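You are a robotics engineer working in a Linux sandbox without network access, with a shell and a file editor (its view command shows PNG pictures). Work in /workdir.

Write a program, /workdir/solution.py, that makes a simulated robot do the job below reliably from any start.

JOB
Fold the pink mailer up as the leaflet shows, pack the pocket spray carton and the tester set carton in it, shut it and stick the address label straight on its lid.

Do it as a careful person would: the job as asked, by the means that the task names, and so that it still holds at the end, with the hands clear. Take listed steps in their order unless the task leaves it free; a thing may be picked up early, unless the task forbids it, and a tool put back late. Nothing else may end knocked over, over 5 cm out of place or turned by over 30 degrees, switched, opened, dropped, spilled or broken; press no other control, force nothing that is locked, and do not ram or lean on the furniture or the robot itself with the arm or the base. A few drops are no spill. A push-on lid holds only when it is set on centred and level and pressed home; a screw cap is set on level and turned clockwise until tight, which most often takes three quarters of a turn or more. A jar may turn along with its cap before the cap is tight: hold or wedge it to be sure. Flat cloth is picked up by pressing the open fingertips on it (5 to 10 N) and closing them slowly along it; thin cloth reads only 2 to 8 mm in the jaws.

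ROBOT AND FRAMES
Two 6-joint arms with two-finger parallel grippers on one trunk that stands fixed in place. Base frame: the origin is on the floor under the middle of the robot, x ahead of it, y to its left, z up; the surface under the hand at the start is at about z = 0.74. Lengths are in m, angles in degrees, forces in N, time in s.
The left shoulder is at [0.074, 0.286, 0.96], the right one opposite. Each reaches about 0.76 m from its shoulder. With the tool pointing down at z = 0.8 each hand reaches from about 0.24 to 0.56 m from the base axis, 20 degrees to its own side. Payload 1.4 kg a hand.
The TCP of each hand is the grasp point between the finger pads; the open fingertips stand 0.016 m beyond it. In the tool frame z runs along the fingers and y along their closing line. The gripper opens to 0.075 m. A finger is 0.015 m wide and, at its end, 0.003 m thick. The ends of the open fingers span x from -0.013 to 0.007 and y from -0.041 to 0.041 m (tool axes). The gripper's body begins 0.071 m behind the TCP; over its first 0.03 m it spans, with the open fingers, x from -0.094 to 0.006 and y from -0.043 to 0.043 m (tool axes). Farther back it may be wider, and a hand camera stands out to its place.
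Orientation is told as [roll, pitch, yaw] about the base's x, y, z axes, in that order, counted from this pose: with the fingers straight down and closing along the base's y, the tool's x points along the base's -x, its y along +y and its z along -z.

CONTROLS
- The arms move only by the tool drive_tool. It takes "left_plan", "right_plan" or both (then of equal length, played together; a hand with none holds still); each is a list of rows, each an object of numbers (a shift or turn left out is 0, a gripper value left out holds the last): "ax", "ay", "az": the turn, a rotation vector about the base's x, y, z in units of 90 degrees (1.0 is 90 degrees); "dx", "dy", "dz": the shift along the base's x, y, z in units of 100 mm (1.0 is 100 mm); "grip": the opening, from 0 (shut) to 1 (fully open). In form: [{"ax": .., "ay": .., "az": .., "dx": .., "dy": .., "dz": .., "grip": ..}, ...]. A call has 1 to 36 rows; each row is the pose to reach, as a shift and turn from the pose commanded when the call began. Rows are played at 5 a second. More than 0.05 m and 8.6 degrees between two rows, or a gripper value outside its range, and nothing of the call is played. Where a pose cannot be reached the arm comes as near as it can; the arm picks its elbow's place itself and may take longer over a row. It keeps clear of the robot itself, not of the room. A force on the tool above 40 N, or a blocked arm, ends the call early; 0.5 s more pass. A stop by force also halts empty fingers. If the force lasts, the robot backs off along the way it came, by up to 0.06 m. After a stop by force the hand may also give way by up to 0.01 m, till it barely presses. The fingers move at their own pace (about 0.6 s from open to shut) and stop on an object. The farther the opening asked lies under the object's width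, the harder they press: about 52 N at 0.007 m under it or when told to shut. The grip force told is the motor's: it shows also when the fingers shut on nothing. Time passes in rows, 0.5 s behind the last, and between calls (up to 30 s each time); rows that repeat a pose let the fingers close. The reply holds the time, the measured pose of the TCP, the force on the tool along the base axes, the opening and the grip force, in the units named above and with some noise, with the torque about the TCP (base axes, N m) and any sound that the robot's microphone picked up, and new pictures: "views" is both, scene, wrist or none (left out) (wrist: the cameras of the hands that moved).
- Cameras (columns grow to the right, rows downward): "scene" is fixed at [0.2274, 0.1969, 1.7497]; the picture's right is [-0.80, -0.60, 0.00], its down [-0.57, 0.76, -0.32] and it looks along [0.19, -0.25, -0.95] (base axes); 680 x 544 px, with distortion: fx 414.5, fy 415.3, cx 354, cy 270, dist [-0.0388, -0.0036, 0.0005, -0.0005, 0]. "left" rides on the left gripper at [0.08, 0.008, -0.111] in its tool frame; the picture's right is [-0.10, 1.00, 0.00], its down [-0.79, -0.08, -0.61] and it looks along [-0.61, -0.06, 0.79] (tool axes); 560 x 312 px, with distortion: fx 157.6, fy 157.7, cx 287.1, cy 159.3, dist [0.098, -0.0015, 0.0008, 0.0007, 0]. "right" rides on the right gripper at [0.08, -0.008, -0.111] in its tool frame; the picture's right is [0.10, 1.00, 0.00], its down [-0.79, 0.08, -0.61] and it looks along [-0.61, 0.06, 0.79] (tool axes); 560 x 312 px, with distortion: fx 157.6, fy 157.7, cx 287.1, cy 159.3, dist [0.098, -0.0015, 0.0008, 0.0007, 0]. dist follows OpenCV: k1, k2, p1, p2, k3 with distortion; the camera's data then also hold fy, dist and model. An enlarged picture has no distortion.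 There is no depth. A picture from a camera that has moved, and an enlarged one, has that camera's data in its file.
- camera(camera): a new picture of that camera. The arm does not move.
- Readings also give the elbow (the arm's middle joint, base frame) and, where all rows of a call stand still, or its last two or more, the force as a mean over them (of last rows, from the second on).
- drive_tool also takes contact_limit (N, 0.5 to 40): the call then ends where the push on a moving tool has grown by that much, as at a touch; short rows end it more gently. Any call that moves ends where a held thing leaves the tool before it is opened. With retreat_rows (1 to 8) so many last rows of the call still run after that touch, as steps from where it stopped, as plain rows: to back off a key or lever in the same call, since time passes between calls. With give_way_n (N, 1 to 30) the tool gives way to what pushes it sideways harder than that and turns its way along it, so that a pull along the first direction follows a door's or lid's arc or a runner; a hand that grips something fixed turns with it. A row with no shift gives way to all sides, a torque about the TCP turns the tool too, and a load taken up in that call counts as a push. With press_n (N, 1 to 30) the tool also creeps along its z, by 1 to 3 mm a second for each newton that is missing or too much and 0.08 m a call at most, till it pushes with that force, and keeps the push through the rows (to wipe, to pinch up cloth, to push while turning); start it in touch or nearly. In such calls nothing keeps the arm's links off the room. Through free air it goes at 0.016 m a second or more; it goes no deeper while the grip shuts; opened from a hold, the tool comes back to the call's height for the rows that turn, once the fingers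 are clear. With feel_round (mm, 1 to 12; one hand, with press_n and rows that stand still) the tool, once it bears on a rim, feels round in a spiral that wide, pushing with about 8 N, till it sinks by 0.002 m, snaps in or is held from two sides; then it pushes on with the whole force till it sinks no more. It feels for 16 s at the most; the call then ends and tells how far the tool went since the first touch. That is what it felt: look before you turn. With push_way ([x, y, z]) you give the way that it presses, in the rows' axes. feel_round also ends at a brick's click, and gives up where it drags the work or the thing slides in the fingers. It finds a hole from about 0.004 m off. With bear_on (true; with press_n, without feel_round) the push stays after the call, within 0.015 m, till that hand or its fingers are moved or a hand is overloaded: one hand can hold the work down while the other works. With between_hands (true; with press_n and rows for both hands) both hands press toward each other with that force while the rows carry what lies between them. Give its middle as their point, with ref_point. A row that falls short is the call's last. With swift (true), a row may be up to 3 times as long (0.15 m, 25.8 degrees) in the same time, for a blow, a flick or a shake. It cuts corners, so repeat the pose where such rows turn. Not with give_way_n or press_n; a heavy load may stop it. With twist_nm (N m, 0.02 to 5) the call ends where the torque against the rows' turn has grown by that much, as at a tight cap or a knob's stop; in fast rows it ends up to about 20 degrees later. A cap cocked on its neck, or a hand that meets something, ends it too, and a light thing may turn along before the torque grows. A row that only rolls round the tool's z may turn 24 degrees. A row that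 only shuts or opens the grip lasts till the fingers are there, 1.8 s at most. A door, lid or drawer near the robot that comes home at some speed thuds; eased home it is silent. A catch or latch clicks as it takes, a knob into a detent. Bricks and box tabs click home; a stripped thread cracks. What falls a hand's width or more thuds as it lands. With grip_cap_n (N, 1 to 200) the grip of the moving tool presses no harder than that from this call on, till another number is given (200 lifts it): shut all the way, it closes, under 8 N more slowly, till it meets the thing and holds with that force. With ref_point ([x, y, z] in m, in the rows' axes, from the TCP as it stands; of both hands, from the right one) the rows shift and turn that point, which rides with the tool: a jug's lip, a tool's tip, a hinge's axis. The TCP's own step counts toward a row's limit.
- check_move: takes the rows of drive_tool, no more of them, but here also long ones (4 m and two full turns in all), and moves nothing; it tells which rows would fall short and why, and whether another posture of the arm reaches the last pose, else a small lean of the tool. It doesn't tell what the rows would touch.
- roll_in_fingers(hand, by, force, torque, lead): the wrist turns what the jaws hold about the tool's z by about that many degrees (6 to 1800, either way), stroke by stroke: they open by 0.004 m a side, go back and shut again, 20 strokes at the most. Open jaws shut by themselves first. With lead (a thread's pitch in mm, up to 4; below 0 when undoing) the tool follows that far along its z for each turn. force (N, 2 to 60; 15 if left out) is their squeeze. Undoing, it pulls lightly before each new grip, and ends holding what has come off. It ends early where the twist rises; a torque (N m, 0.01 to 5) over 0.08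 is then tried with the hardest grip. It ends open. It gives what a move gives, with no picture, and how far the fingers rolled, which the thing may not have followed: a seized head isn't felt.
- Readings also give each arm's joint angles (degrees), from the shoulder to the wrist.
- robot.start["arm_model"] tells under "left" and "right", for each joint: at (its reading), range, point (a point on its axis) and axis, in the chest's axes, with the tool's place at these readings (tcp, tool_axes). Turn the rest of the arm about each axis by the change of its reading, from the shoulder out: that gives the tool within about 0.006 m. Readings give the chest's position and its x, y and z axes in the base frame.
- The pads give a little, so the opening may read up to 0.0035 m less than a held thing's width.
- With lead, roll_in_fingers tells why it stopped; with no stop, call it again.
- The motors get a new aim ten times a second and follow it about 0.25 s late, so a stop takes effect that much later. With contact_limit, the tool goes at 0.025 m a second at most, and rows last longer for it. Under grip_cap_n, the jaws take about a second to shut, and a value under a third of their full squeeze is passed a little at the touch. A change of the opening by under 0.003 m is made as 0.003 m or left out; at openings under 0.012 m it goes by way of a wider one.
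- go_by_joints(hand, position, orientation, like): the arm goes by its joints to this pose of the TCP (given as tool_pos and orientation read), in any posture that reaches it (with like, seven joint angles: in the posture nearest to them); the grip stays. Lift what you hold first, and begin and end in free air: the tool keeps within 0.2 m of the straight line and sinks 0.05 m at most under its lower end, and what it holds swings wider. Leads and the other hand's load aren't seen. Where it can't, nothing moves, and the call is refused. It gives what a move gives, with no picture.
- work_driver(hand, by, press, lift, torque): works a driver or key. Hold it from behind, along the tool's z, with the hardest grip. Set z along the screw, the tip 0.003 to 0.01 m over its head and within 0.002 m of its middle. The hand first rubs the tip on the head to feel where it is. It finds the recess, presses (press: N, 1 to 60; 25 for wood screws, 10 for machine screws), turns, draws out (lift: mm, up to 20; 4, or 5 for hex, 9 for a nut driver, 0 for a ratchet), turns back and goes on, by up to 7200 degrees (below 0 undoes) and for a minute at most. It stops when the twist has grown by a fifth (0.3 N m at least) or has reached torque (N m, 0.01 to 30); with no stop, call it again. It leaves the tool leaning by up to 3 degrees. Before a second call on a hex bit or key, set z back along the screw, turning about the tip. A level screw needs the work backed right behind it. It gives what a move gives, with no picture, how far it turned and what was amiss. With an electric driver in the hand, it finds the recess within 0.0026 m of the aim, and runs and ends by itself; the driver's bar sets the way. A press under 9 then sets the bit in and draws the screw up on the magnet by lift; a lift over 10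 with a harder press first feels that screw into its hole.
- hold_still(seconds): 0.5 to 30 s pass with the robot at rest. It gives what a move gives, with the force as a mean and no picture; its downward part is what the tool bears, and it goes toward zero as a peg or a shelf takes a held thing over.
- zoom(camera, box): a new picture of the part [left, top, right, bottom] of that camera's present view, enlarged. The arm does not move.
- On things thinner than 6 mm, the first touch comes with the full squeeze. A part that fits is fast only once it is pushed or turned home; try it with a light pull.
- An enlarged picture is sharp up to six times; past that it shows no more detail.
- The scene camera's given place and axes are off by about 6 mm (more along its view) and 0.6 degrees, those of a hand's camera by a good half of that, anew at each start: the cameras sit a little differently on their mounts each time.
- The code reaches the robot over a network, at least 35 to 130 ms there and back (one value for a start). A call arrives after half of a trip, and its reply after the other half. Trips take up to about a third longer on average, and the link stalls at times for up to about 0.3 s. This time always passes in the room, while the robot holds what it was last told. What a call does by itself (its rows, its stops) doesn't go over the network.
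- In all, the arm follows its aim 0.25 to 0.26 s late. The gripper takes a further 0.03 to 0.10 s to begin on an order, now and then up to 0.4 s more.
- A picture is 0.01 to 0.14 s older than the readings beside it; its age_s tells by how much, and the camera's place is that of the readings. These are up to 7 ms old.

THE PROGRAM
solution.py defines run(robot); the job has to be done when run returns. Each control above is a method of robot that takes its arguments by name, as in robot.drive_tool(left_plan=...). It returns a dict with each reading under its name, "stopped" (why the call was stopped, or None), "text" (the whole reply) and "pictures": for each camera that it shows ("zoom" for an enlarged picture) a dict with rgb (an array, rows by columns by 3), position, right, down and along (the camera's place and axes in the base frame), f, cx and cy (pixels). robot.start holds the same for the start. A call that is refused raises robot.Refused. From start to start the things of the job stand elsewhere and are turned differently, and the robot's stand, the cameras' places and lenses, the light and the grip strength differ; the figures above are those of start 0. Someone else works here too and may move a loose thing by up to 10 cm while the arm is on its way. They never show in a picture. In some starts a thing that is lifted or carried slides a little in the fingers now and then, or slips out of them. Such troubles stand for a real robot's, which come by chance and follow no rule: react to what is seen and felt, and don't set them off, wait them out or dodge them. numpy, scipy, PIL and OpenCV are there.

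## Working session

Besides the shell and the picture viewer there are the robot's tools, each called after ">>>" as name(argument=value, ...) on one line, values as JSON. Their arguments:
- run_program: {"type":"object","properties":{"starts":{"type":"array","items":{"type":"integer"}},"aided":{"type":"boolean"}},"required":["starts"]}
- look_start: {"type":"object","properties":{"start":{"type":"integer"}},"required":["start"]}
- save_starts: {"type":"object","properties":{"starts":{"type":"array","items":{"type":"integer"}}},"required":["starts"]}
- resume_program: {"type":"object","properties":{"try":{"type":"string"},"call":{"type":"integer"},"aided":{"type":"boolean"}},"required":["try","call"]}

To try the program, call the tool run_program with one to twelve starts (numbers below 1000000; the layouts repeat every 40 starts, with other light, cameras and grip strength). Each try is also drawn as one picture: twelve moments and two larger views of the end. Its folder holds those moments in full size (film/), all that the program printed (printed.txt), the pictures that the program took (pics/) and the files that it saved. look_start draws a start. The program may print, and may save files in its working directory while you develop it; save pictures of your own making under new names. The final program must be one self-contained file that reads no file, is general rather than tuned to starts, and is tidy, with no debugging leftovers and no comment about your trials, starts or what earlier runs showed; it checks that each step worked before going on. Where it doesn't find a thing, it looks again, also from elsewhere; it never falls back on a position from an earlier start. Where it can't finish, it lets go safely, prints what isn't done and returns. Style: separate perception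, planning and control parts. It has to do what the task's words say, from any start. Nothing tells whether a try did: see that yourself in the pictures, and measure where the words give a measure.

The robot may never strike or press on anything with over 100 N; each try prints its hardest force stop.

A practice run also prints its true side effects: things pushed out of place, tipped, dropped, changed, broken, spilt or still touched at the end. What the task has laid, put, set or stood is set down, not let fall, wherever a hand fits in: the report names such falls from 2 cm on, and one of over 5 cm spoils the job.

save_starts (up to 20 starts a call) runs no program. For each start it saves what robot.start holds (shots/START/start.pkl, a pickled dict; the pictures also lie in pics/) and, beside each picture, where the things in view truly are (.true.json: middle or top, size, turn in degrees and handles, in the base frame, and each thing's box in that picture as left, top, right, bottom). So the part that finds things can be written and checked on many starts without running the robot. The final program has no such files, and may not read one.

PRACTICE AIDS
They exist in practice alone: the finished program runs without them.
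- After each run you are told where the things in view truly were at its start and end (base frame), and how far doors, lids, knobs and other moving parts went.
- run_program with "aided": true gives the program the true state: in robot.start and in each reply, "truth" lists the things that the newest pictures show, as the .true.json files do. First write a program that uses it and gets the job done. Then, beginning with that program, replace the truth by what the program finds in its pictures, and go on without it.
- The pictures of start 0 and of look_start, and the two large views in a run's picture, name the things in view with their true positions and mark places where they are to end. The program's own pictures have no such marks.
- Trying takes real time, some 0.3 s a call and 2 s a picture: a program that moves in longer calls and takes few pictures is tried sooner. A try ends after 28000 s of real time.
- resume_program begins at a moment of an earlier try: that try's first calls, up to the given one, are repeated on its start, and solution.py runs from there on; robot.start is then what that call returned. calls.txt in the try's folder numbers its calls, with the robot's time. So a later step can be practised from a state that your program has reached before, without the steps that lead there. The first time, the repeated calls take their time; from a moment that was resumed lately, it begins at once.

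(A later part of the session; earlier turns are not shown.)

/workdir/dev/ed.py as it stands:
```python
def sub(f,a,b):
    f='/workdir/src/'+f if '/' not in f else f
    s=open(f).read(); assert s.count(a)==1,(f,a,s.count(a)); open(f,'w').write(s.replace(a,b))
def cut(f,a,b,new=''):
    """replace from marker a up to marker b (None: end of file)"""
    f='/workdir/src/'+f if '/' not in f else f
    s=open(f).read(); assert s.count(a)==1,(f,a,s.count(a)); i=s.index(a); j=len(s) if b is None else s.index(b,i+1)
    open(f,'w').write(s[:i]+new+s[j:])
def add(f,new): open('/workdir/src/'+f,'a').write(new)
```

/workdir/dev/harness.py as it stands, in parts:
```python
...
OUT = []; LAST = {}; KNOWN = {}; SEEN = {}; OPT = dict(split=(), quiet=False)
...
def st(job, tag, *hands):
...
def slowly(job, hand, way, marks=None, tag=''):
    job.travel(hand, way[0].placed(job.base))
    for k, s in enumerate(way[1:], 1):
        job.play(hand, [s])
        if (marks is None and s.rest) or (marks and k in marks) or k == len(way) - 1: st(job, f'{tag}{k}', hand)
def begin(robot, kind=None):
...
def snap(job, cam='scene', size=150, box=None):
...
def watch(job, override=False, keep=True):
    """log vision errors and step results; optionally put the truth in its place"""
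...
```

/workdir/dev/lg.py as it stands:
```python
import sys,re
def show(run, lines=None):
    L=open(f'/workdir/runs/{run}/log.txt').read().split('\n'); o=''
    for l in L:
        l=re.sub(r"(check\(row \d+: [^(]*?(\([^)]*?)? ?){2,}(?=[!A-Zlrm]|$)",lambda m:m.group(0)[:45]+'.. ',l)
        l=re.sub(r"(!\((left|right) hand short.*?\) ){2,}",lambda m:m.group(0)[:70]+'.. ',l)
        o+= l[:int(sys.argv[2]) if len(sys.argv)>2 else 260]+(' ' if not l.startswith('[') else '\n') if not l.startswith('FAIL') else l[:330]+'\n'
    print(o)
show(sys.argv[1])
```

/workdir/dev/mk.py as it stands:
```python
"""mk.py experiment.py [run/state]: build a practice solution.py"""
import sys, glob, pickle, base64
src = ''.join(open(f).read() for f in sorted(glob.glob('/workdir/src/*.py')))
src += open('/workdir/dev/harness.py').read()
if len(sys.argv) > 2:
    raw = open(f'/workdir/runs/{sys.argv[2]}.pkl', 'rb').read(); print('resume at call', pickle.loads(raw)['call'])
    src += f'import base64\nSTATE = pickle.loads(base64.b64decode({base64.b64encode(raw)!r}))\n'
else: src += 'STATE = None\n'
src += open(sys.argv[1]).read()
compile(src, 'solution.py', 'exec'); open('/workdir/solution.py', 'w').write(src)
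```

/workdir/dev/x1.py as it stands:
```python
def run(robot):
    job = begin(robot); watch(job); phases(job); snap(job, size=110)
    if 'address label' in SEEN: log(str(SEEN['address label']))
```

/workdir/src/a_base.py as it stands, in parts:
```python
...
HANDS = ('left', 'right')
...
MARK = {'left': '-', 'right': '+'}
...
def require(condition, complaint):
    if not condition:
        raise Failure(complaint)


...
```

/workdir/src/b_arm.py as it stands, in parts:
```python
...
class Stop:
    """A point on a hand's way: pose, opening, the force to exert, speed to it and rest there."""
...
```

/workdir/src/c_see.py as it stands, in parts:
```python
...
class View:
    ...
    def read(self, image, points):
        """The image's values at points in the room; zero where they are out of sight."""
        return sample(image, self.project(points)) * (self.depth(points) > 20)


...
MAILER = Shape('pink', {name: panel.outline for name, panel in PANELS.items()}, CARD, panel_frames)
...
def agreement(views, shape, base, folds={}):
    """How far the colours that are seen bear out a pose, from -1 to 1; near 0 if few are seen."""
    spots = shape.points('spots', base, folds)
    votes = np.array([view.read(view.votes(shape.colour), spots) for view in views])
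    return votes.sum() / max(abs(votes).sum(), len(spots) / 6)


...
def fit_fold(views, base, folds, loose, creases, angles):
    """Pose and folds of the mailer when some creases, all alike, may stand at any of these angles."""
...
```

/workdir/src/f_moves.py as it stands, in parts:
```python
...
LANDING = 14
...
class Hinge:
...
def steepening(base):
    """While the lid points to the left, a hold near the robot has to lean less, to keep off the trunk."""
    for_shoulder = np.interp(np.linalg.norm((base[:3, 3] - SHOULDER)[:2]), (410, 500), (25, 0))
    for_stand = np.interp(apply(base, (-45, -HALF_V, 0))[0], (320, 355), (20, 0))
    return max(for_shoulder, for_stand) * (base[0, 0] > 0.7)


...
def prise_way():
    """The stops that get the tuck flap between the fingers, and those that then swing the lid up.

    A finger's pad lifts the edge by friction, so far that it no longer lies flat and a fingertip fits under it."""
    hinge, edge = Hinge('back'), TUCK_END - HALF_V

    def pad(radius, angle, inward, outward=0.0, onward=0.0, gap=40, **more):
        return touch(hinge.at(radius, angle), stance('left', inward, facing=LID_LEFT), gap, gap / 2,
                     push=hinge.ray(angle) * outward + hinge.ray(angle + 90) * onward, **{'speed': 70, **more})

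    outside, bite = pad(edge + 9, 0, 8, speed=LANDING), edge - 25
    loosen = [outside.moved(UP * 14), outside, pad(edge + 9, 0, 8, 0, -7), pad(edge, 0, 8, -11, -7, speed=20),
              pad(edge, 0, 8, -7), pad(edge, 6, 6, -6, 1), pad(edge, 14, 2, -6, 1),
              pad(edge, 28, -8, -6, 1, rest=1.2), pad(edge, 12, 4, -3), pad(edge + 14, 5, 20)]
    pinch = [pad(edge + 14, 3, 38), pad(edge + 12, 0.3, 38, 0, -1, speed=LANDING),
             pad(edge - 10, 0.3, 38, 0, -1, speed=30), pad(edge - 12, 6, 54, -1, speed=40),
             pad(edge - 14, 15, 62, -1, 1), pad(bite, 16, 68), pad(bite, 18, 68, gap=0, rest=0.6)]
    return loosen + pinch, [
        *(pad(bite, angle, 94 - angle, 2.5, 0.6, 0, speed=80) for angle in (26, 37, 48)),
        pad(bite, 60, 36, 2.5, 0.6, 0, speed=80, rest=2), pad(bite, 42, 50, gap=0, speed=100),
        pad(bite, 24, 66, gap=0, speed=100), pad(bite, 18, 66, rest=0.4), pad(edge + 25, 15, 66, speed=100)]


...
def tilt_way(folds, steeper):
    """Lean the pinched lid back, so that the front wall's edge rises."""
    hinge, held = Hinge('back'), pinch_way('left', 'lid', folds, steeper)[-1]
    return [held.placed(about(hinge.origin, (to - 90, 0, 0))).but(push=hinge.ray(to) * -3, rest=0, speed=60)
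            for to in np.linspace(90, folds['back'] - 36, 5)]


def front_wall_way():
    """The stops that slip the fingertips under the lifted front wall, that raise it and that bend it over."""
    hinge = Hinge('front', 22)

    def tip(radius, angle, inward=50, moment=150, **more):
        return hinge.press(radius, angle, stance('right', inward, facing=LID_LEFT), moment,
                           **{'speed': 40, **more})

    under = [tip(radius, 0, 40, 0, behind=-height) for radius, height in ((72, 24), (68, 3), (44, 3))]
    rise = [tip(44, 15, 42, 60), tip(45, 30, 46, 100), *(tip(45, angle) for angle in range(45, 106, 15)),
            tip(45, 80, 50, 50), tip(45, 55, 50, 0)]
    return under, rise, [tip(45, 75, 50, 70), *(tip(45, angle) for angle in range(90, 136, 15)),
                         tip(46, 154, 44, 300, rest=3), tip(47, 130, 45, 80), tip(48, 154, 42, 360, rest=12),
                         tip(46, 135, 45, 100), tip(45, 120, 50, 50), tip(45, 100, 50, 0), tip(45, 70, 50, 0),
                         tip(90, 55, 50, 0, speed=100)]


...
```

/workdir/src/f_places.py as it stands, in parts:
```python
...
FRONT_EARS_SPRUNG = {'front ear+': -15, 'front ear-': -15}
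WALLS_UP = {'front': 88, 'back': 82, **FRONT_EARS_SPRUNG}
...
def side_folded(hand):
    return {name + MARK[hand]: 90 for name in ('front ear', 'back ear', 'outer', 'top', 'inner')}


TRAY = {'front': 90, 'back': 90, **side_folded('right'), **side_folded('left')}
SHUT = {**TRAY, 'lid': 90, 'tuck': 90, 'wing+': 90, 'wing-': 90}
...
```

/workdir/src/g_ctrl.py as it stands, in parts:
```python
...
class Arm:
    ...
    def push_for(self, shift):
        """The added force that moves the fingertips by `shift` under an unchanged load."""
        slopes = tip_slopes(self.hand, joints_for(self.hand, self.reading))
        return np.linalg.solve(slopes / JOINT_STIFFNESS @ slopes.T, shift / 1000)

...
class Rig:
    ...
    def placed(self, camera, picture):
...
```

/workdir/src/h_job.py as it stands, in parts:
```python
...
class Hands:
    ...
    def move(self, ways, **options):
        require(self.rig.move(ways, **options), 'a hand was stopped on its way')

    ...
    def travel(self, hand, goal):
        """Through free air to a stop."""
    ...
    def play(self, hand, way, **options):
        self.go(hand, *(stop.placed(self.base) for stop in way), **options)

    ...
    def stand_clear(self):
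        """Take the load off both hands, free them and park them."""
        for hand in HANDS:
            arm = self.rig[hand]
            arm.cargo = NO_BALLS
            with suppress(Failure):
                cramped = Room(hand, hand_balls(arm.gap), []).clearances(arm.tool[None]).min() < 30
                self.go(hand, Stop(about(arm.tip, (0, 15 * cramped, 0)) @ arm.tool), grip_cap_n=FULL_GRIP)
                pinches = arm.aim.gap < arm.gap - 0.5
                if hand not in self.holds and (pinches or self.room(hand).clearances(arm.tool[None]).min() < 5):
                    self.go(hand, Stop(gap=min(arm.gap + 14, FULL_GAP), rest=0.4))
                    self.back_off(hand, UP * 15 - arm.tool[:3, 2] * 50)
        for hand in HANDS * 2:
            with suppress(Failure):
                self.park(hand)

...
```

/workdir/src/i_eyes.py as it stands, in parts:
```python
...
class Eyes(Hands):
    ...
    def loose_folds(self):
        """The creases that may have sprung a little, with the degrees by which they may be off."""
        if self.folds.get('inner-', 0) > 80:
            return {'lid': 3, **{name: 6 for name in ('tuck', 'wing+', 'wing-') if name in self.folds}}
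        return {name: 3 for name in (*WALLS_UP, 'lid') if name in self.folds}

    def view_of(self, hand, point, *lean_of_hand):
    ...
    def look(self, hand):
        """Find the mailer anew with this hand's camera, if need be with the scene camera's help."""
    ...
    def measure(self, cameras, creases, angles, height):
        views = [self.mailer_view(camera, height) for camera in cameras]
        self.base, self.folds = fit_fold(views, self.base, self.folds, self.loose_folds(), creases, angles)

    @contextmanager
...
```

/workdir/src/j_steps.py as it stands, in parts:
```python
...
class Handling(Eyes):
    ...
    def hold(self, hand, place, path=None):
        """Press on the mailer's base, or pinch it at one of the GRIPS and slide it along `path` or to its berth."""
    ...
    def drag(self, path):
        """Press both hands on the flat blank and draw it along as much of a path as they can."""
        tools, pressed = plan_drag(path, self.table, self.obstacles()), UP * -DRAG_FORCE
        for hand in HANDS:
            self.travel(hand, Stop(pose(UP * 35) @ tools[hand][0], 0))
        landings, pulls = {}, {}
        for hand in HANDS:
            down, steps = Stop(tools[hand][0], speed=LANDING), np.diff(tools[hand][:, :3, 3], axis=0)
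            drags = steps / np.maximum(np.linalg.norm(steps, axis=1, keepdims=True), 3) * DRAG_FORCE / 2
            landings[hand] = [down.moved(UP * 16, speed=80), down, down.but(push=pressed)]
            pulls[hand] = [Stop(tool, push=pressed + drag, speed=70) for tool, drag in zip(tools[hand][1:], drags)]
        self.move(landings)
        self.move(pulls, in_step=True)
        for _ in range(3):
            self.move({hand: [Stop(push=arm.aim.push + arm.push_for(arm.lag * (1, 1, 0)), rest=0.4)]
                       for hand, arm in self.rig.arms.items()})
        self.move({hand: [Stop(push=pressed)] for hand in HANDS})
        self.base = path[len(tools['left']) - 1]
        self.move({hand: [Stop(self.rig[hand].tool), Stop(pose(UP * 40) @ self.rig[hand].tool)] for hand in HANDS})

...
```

```bash
cd /workdir && python dev/lg.py 138_start19 260 | sed -n 2,5p;  python dev/lg.py 138_start18 260 | sed -n 1,2p; python dev/lg.py 138_start17 200 | sed -n 1p; cat > /tmp/e.py <<'E'
exec(open('/workdir/dev/ed.py').read())
sub('i_eyes.py', """        return {name: 3 for name in (*WALLS_UP, 'lid') if name in self.folds}
""", """        walls = FRONT_EARS_SPRUNG if self.folds.get('inner+', 0) > 80 else WALLS_UP
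        return {name: 3 for name in walls if name in self.folds}
""")
sub('f_places.py', """    return {name + MARK[hand]: 90 for name in ('front ear', 'back ear', 'outer', 'top', 'inner')}
""", """    side = [name + MARK[hand] for name in ('front ear', 'back ear', 'outer', 'top', 'inner')]
    return dict.fromkeys(['front', 'back', *side], 90)
""")
sub('f_places.py', "TRAY = {'front': 90, 'back': 90, **side_folded", "TRAY = {**side_folded")
E
python /tmp/e.py; cat > dev/x2.py <<'E'
def run(robot):
    job = begin(robot); watch(job); OPT['stop'] = True
    under, rise, bend = front_wall_way()
    job.hold('left', 'lid'); st(job, 'held', 'left')
    tilt, standing = tilt_way(job.folds, steepening(job.base)), job.folds
    print(job.folds, steepening(job.base))
    job.folds = {**standing, 'back': 88}
    job.look('right')
    job.travel('right', under[0].placed(job.base))
    for k, s in enumerate(tilt): job.play('left', [s]); st(job, f't{k}', 'left')
    snap(job, 'right')
    for k, s in enumerate(under[1:]): job.play('right', [s]); st(job, f'u{k}', 'right'); snap(job, 'right')
    print(OUT)
E
python dev/mk.py dev/x2.py 138_start18/s4
```

```text
lay_out_blank(454,-49,8) CLEAR@41(a hand was stopped on its way)  calibrate  [s3 113]
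raise_back_wall r<-4,0,0> l<-1,1,-0> m<-1,-0,-0 B79/79> B=79 L=4 [s4 144]
raise_front_wall l<2,-1,-0> r<-4,0,-1> m<-106,-509,-33 L5/41 B73/87 fe+-15/1 fe--15/1 F96/0> B=87 be-=-2 L=41 o+=2 o-=3 T=-40 [s5 185]
put_aside spray sp<7,-3,0> MOVED sp<7,-2,0> sp<4,-1,-2> B=79 L=31 o+=-3 o-=-1 t-=13 T=-53 FAIL bring l front: the mailer is not where it was LOST 
calibrate  lay_out_blank(492,-48,-1) la<7,-9,-0> sp<1,-0,1> te<1,1,-0> la<7,-9,-0>  calibrate  [s3 110]
raise_back_wall r<-3,-5,0> l<-0,-0,-0> m<0,1,-1 B80/80> B=80 L=5 [s4 141]
calibrate  put_aside spray la<4,-3,0> sp<-1,1,-0> te<2,1,1> la<4,-3,0> sp<-1,4,-1> sp<8,-11,0>  put_aside tester te<7,-7,0> te<8,-9,0>  lay_out_blank(409,-29,13)  calibrate  [s3 164]
resume at call 141
```

>>> resume_program(try="138_start18", call=141, aided=true)

```text
start 18: the program ran to its end; ended at 332 s after 45 calls; force stops 0; side effects: order box front is still touched; order box lid is still touched; order box flap is still touched; picture: runs/139_start18/film.png
truly, at the start (base frame, m): pink mailer middle [0.431, 0.048, 0.741], turned -116.0 degrees; pocket spray carton middle [0.38, 0.272, 0.749], turned -138.0 degrees; pink mailer inside top [0.434, 0.047, 0.742], turned -116.0 degrees; tester set carton middle [0.62, 0.22, 0.748], turned 113.0 degrees; address label middle [0.298, -0.241, 0.815], turned -87.0 degrees; pink mailer right inner wall middle [0.351, -0.113, 0.741], turned to -0.0 degrees (shut 90.0, open 0.0); pink mailer right wall top middle [0.365, -0.085, 0.741], turned to -0.0 degrees (shut 90.0, open 0.0); pink mailer right outer wall middle [0.379, -0.056, 0.741], turned to -0.0 degrees (shut 90.0, open 0.0); label feeder middle [0.341, -0.239, 0.777], turned -87.0 degrees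; pink mailer right front ear middle [0.313, -0.012, 0.741], turned to -0.0 degrees (shut 90.0, open 0.0); pink mailer left front ear middle [0.407, 0.179, 0.741], turned to -0.0 degrees (shut 90.0, open 0.0); pink mailer right back ear middle [0.454, -0.082, 0.741], turned to 0.0 degrees (shut 90.0, open 0.0); pink mailer front wall middle [0.359, 0.084, 0.741], turned to 0.0 degrees (shut 90.0, open 0.0); pink mailer left outer wall middle [0.482, 0.153, 0.741], turned to -0.0 degrees (shut 90.0, open 0.0); pink mailer left wall top middle [0.497, 0.182, 0.741], turned to -0.0 degrees (shut 90.0, open 0.0); pink mailer left inner wall middle [0.511, 0.21, 0.741], turned to -0.0 degrees (shut 90.0, open 0.0)
truly, at the end (base frame, m): pink mailer middle [0.484, -0.055, 0.743], turned -1.0 degrees; pocket spray carton middle [0.38, 0.272, 0.749], turned -138.0 degrees; pink mailer inside top [0.484, -0.051, 0.744], turned -1.0 degrees; tester set carton middle [0.62, 0.22, 0.748], turned 113.0 degrees; address label middle [0.298, -0.241, 0.815], turned -87.0 degrees; pink mailer front wall middle [0.482, -0.135, 0.745], turned to -0.1 degrees (shut 90.0, open 0.0); pink mailer left lid wing middle [0.387, 0.072, 0.821], turned to -0.0 degrees (shut 90.0, open 0.0); pink mailer tuck flap middle [0.487, 0.119, 0.878], turned to 0.2 degrees (shut 90.0, open 0.0); pink mailer lid middle [0.486, 0.07, 0.821], turned to 4.2 degrees (shut 90.0, open 0.0); pink mailer right front ear middle [0.589, -0.136, 0.745], turned to 0.2 degrees (shut 90.0, open 0.0); pink mailer right outer wall middle [0.6, -0.057, 0.743], turned to 0.4 degrees (shut 90.0, open 0.0); pink mailer left back ear middle [0.378, 0.018, 0.761], turned to -1.2 degrees (shut 90.0, open 0.0); pink mailer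 back wall middle [0.485, 0.017, 0.762], turned to 46.6 degrees (shut 90.0, open 0.0); pink mailer left front ear middle [0.376, -0.132, 0.745], turned to 0.4 degrees (shut 90.0, open 0.0); pink mailer right wall top middle [0.632, -0.058, 0.743], turned to 0.3 degrees (shut 90.0, open 0.0); pink mailer right lid wing middle [0.585, 0.068, 0.821], turned to 0.2 degrees (shut 90.0, open 0.0)
truly, parts that move: pink mailer right inner wall turns from 90 (shut) to 0 (open) degrees: -0 at the start, -0 to 0.5 on the way, 0.3 at the end; pink mailer right wall top turns from 90 (shut) to 0 (open) degrees: -0 at the start, -0.4 to 0.5 on the way, 0.3 at the end; pink mailer right outer wall turns from 90 (shut) to 0 (open) degrees: -0 at the start, -0.1 to 0.4 on the way, 0.4 at the end; pink mailer right front ear turns from 90 (shut) to 0 (open) degrees: -0 at the start, -0 to 0.3 on the way, 0.2 at the end; pink mailer left front ear turns from 90 (shut) to 0 (open) degrees: -0 at the start, -0 to 0.4 on the way, 0.4 at the end; pink mailer right back ear turns from 90 (shut) to 0 (open) degrees: 0 at the start, -4.3 to 0.2 on the way, -1.2 at the end; pink mailer front wall turns from 90 (shut) to 0 (open) degrees: 0 at the start, -0.1 to 1.3 on the way, -0.1 at the end; pink mailer left outer wall turns from 90 (shut) to 0 (open) degrees: -0 at the start, -0 to 0.5 on the way, 0.5 at the end
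held: l[-48 43 141] lag[-2 1 -3] F[0 0 -6] g2 box[-2 -3 0]y1 B=89 L=6
{'lid': np.float64(5.520100910212852), 'back': np.float64(80.16087957309226)} 0.0
t0: l[-47 48 141] lag[-3 -4 -2] F[0 -1 -3] g2 box[0 3 0]y0 
t1: l[-48 72 140] lag[-2 -1 -2] F[0 -1 -4] g2 box[0 3 1]y0 B=81 L=3
t2: l[-48 97 133] lag[-2 1 -2] F[-1 -1 -3] g2 box[-1 1 0]y0 B=70
t3: l[-49 118 119] lag[-1 5 0] F[-3 1 0] g2 box[-6 -8 8]y0t9 B=64 L=6
t4: l[-52 137 102] lag[2 8 0] F[-3 2 1] g2 box[-9 -10 8]y-1t9 B=54
u0: r[24 -120 6] lag[-2 0 -2] F[0 0 0] g0 box[-9 -10 2]y-1t2 B=47 L=4
u1: r[21 -96 3] lag[1 1 1] F[0 0 0] g0 box[-9 -10 2]y-1t1 
['l<1,1,-1>', 'r<-2,-4,-0>']
```

View /workdir/runs/138_start19/film.png

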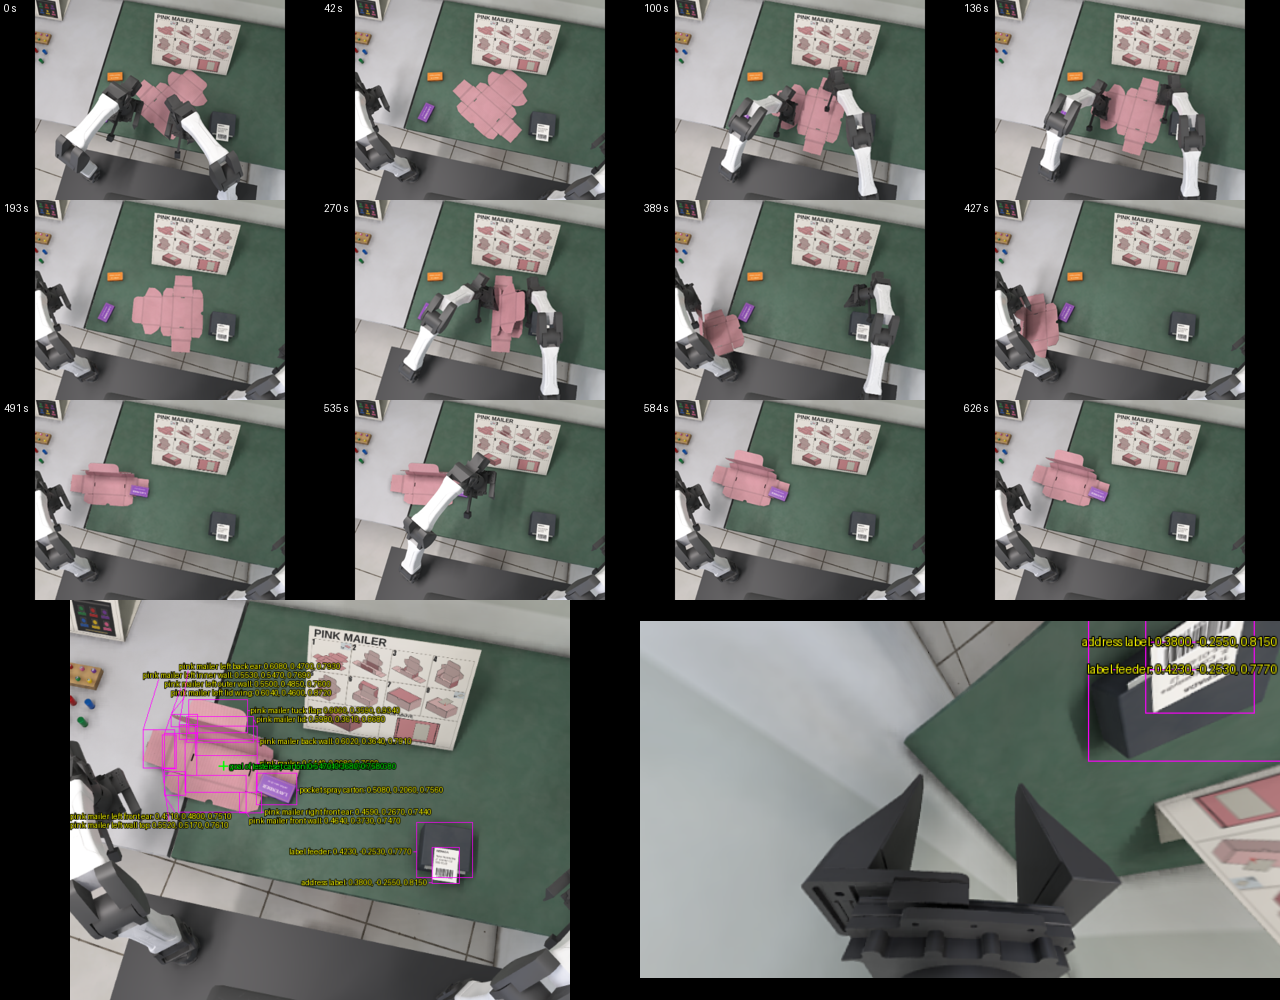

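View /workdir/runs/139_start18/snaps.png

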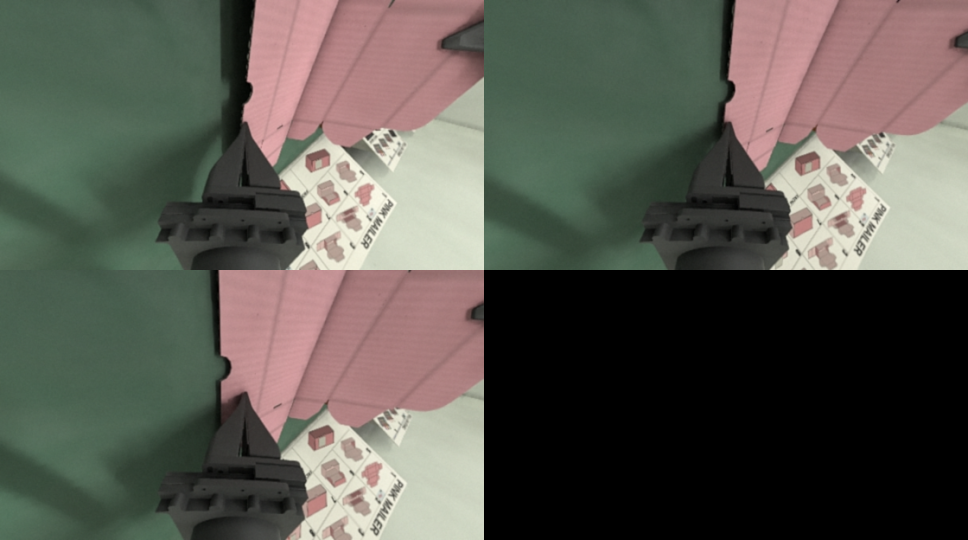

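```bash
cd /workdir && cat > /tmp/e.py <<'E'
exec(open('/workdir/dev/ed.py').read())
sub('f_moves.py', "((72, 24), (68, 3), (44, 3))", "((92, 24), (72, 3), (44, 3))")
sub('i_eyes.py', """        self.base, self.folds = fit_fold(views, self.base, self.folds, self.loose_folds(), creases, angles)
""", """        fit = fit_fold(views, self.base, self.folds, self.loose_folds(), creases, angles)
        require(agreement(views, MAILER, *fit) > 0.5, 'the mailer is not where it was')
        self.base, self.folds = fit
""")
E
python /tmp/e.py; sed -n 174,181p runs/138_start17/calls.txt | awk '{printf "%s:%s:%s ", $1, $2, substr($4,1,5)}'; cat > dev/x2.py <<'E'
def run(robot):
    job = begin(robot); watch(job); OPT['stop'] = True
    job.hold('right', 'base'); job.look('left')
    pinch, swing = prise_way()
    try: slowly(job, 'left', pinch, marks=range(2, 30))
    except Failure: st(job, 'fail', 'left'); snap(job); snap(job, 'left')
    print(OUT)
E
python dev/mk.py dev/x2.py 138_start17/s3
```

```text
174:325.3:drive 175:325.4:camer 176:325.8:camer 177:326.0:check 178:328.1:drive 179:335.9:drive 180:338.9:drive 181:338.9:zoom resume at call 164
```

>>> resume_program(try="138_start17", call=164, aided=true)

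```text
start 17: the program ran to its end; ended at 352 s after 62 calls; force stops 0; side effects: order box is still touched; order box flap is still touched; picture: runs/140_start17/film.png
truly, at the start (base frame, m): pink mailer middle [0.33, -0.009, 0.741], turned -153.0 degrees; pocket spray carton middle [0.281, 0.172, 0.749], turned 77.0 degrees; pink mailer inside top [0.332, -0.013, 0.742], turned -153.0 degrees; tester set carton middle [0.472, 0.195, 0.748], turned 159.0 degrees; address label middle [0.412, -0.329, 0.815], turned -128.0 degrees; pink mailer right back ear middle [0.271, -0.128, 0.741], turned to 0.0 degrees (shut 90.0, open 0.0); pink mailer right lid wing middle [0.315, -0.197, 0.741], turned to 0.0 degrees (shut 90.0, open 0.0); pink mailer back wall middle [0.367, -0.081, 0.741], turned to -0.0 degrees (shut 90.0, open 0.0); pink mailer lid middle [0.403, -0.151, 0.741], turned to -0.0 degrees (shut 90.0, open 0.0); pink mailer right outer wall middle [0.226, -0.062, 0.741], turned to -0.0 degrees (shut 90.0, open 0.0); pink mailer front wall middle [0.294, 0.062, 0.741], turned to 0.0 degrees (shut 90.0, open 0.0); pink mailer left front ear middle [0.389, 0.11, 0.741], turned to -0.0 degrees (shut 90.0, open 0.0); pink mailer right wall top middle [0.198, -0.076, 0.741], turned to -0.0 degrees (shut 90.0, open 0.0); pink mailer right inner wall middle [0.17, -0.091, 0.741], turned to -0.0 degrees (shut 90.0, open 0.0); pink mailer tuck flap middle [0.437, -0.219, 0.741], turned to -0.0 degrees (shut 90.0, open 0.0); pink mailer right front ear middle [0.2, 0.013, 0.741], turned to -0.0 degrees (shut 90.0, open 0.0)
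truly, at the end (base frame, m): pink mailer middle [0.414, -0.038, 0.741], turned 12.0 degrees; pocket spray carton middle [0.588, 0.245, 0.749], turned 149.0 degrees; pink mailer inside top [0.413, -0.034, 0.742], turned 12.0 degrees; tester set carton middle [0.446, 0.266, 0.748], turned 179.0 degrees; address label middle [0.412, -0.329, 0.815], turned -128.0 degrees; pink mailer tuck flap middle [0.366, 0.183, 0.794], turned to 1.5 degrees (shut 90.0, open 0.0); pink mailer front wall middle [0.431, -0.117, 0.741], turned to 0.0 degrees (shut 90.0, open 0.0); pink mailer lid middle [0.381, 0.114, 0.766], turned to 14.8 degrees (shut 90.0, open 0.0); pink mailer left front ear middle [0.327, -0.138, 0.741], turned to 0.4 degrees (shut 90.0, open 0.0); pink mailer right front ear middle [0.535, -0.093, 0.741], turned to 0.4 degrees (shut 90.0, open 0.0); pink mailer left outer wall middle [0.3, -0.063, 0.741], turned to 0.0 degrees (shut 90.0, open 0.0); pink mailer back wall middle [0.397, 0.04, 0.745], turned to 6.4 degrees (shut 90.0, open 0.0); pink mailer right outer wall middle [0.528, -0.013, 0.741], turned to 0.0 degrees (shut 90.0, open 0.0); pink mailer right lid wing middle [0.477, 0.136, 0.766], turned to 0.8 degrees (shut 90.0, open 0.0); pink mailer left lid wing middle [0.284, 0.093, 0.766], turned to 0.4 degrees (shut 90.0, open 0.0); pink mailer left wall top middle [0.269, -0.07, 0.741], turned to 0.3 degrees (shut 90.0, open 0.0)
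truly, parts that move: pink mailer right back ear turns from 90 (shut) to 0 (open) degrees: 0 at the start, 0 to 0.6 on the way, 0.6 at the end; pink mailer right lid wing turns from 90 (shut) to 0 (open) degrees: 0 at the start, 0 to 0.8 on the way, 0.8 at the end; pink mailer back wall turns from 90 (shut) to 0 (open) degrees: -0 at the start, -0.1 to 7.9 on the way, 6.4 at the end; pink mailer lid turns from 90 (shut) to 0 (open) degrees: -0 at the start, -0.1 to 26.6 on the way, 14.8 at the end; pink mailer right outer wall turns from 90 (shut) to 0 (open) degrees: -0 at the start, -0.1 to -0 on the way, 0 at the end; pink mailer front wall turns from 90 (shut) to 0 (open) degrees: 0 at the start, 0 to 0.3 on the way, 0 at the end; pink mailer left front ear turns from 90 (shut) to 0 (open) degrees: -0 at the start, -0 to 0.4 on the way, 0.4 at the end; pink mailer right wall top turns from 90 (shut) to 0 (open) degrees: -0 at the start, -0 to 0.2 on the way, 0.1 at the end
2: l[2 252 4] lag[-2 0 0] F[0 0 -7] g40 box[2 0 0]y-0 
3: l[1 244 5] lag[-1 -1 -1] F[0 -12 -8] g41 box[2 0 0]y-0 
4: l[1 245 5] lag[-1 -2 -1] F[0 -8 -1] g41 box[2 0 0]y-0 
5: l[2 243 24] lag[-2 -2 1] F[-1 -6 1] g41 box[2 0 0]y-0 B=3 L=4
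6: l[3 238 51] lag[-3 -1 2] F[-1 -6 1] g41 box[2 0 0]y-0 B=6 L=9 T=3
7: l[4 213 98] lag[-4 5 -1] F[0 -5 -2] g41 box[2 0 0]y-0 B=8 L=27 T=7
8: l[2 238 45] lag[-2 0 1] F[-1 -2 1] g40 box[2 0 0]y-0 B=-0 L=15 T=3
9: l[3 257 27] lag[-3 0 0] F[-1 0 0] g40 box[2 0 0]y-0 L=10 T=1
10: l[1 260 26] lag[-1 0 -1] F[0 0 -1] g40 box[2 0 0]y-0 
11: l[1 261 15] lag[-1 -2 -1] F[0 -1 -2] g40 box[2 0 0]y-0 
12: l[3 253 15] lag[-3 -17 0] F[0 -9 -8] g40 box[2 0 0]y-0 
13: l[0 237 40] lag[0 0 -2] F[-1 0 0] g40 box[2 0 0]y-0 
14: l[-1 231 71] lag[1 1 -2] F[-1 0 1] g40 box[2 0 0]y-0 B=5 L=15
15: l[1 225 69] lag[-1 -2 2] F[0 -2 0] g40 box[2 0 0]y-0 
16: l[1 231 56] lag[-1 -2 3] F[0 -1 0] g2 box[2 0 0]y-0 
['r<-4,1,0>', 'l<-2,0,0>']
```

```bash
cd /workdir && cat > /tmp/e.py <<'E'
exec(open('/workdir/dev/ed.py').read())
sub('f_moves.py', """    pinch = [pad(edge + 14, 3, 38), pad(edge + 12, 0.3, 38, 0, -1, speed=LANDING),
             pad(edge - 10, 0.3, 38, 0, -1, speed=30), pad(edge - 12, 6, 54, -1, speed=40),
""", """    pinch = [pad(edge + 14, 3, 47), pad(edge + 12, 0.3, 47, 0, -1, speed=LANDING),
             pad(edge - 10, 0.3, 47, 0, -1, speed=30), pad(edge - 12, 6, 56, -1, speed=40),
""")
sub('j_steps.py', """        self.move(pulls, in_step=True)
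        for _ in range(3):
            self.move({hand: [Stop(push=arm.aim.push + arm.push_for(arm.lag * (1, 1, 0)), rest=0.4)]
                       for hand, arm in self.rig.arms.items()})
        self.move({hand: [Stop(push=pressed)] for hand in HANDS})
""", """        with suppress(Failure):
            self.move(pulls, in_step=True)
            for _ in range(3):
                self.move({hand: [Stop(push=arm.aim.push + arm.push_for(arm.lag * (1, 1, 0)), rest=0.4)]
                           for hand, arm in self.rig.arms.items()})
            self.move({hand: [Stop(push=pressed)] for hand in HANDS})
""")
E
python /tmp/e.py; python dev/mk.py dev/x1.py
```

```text
(no output)
```

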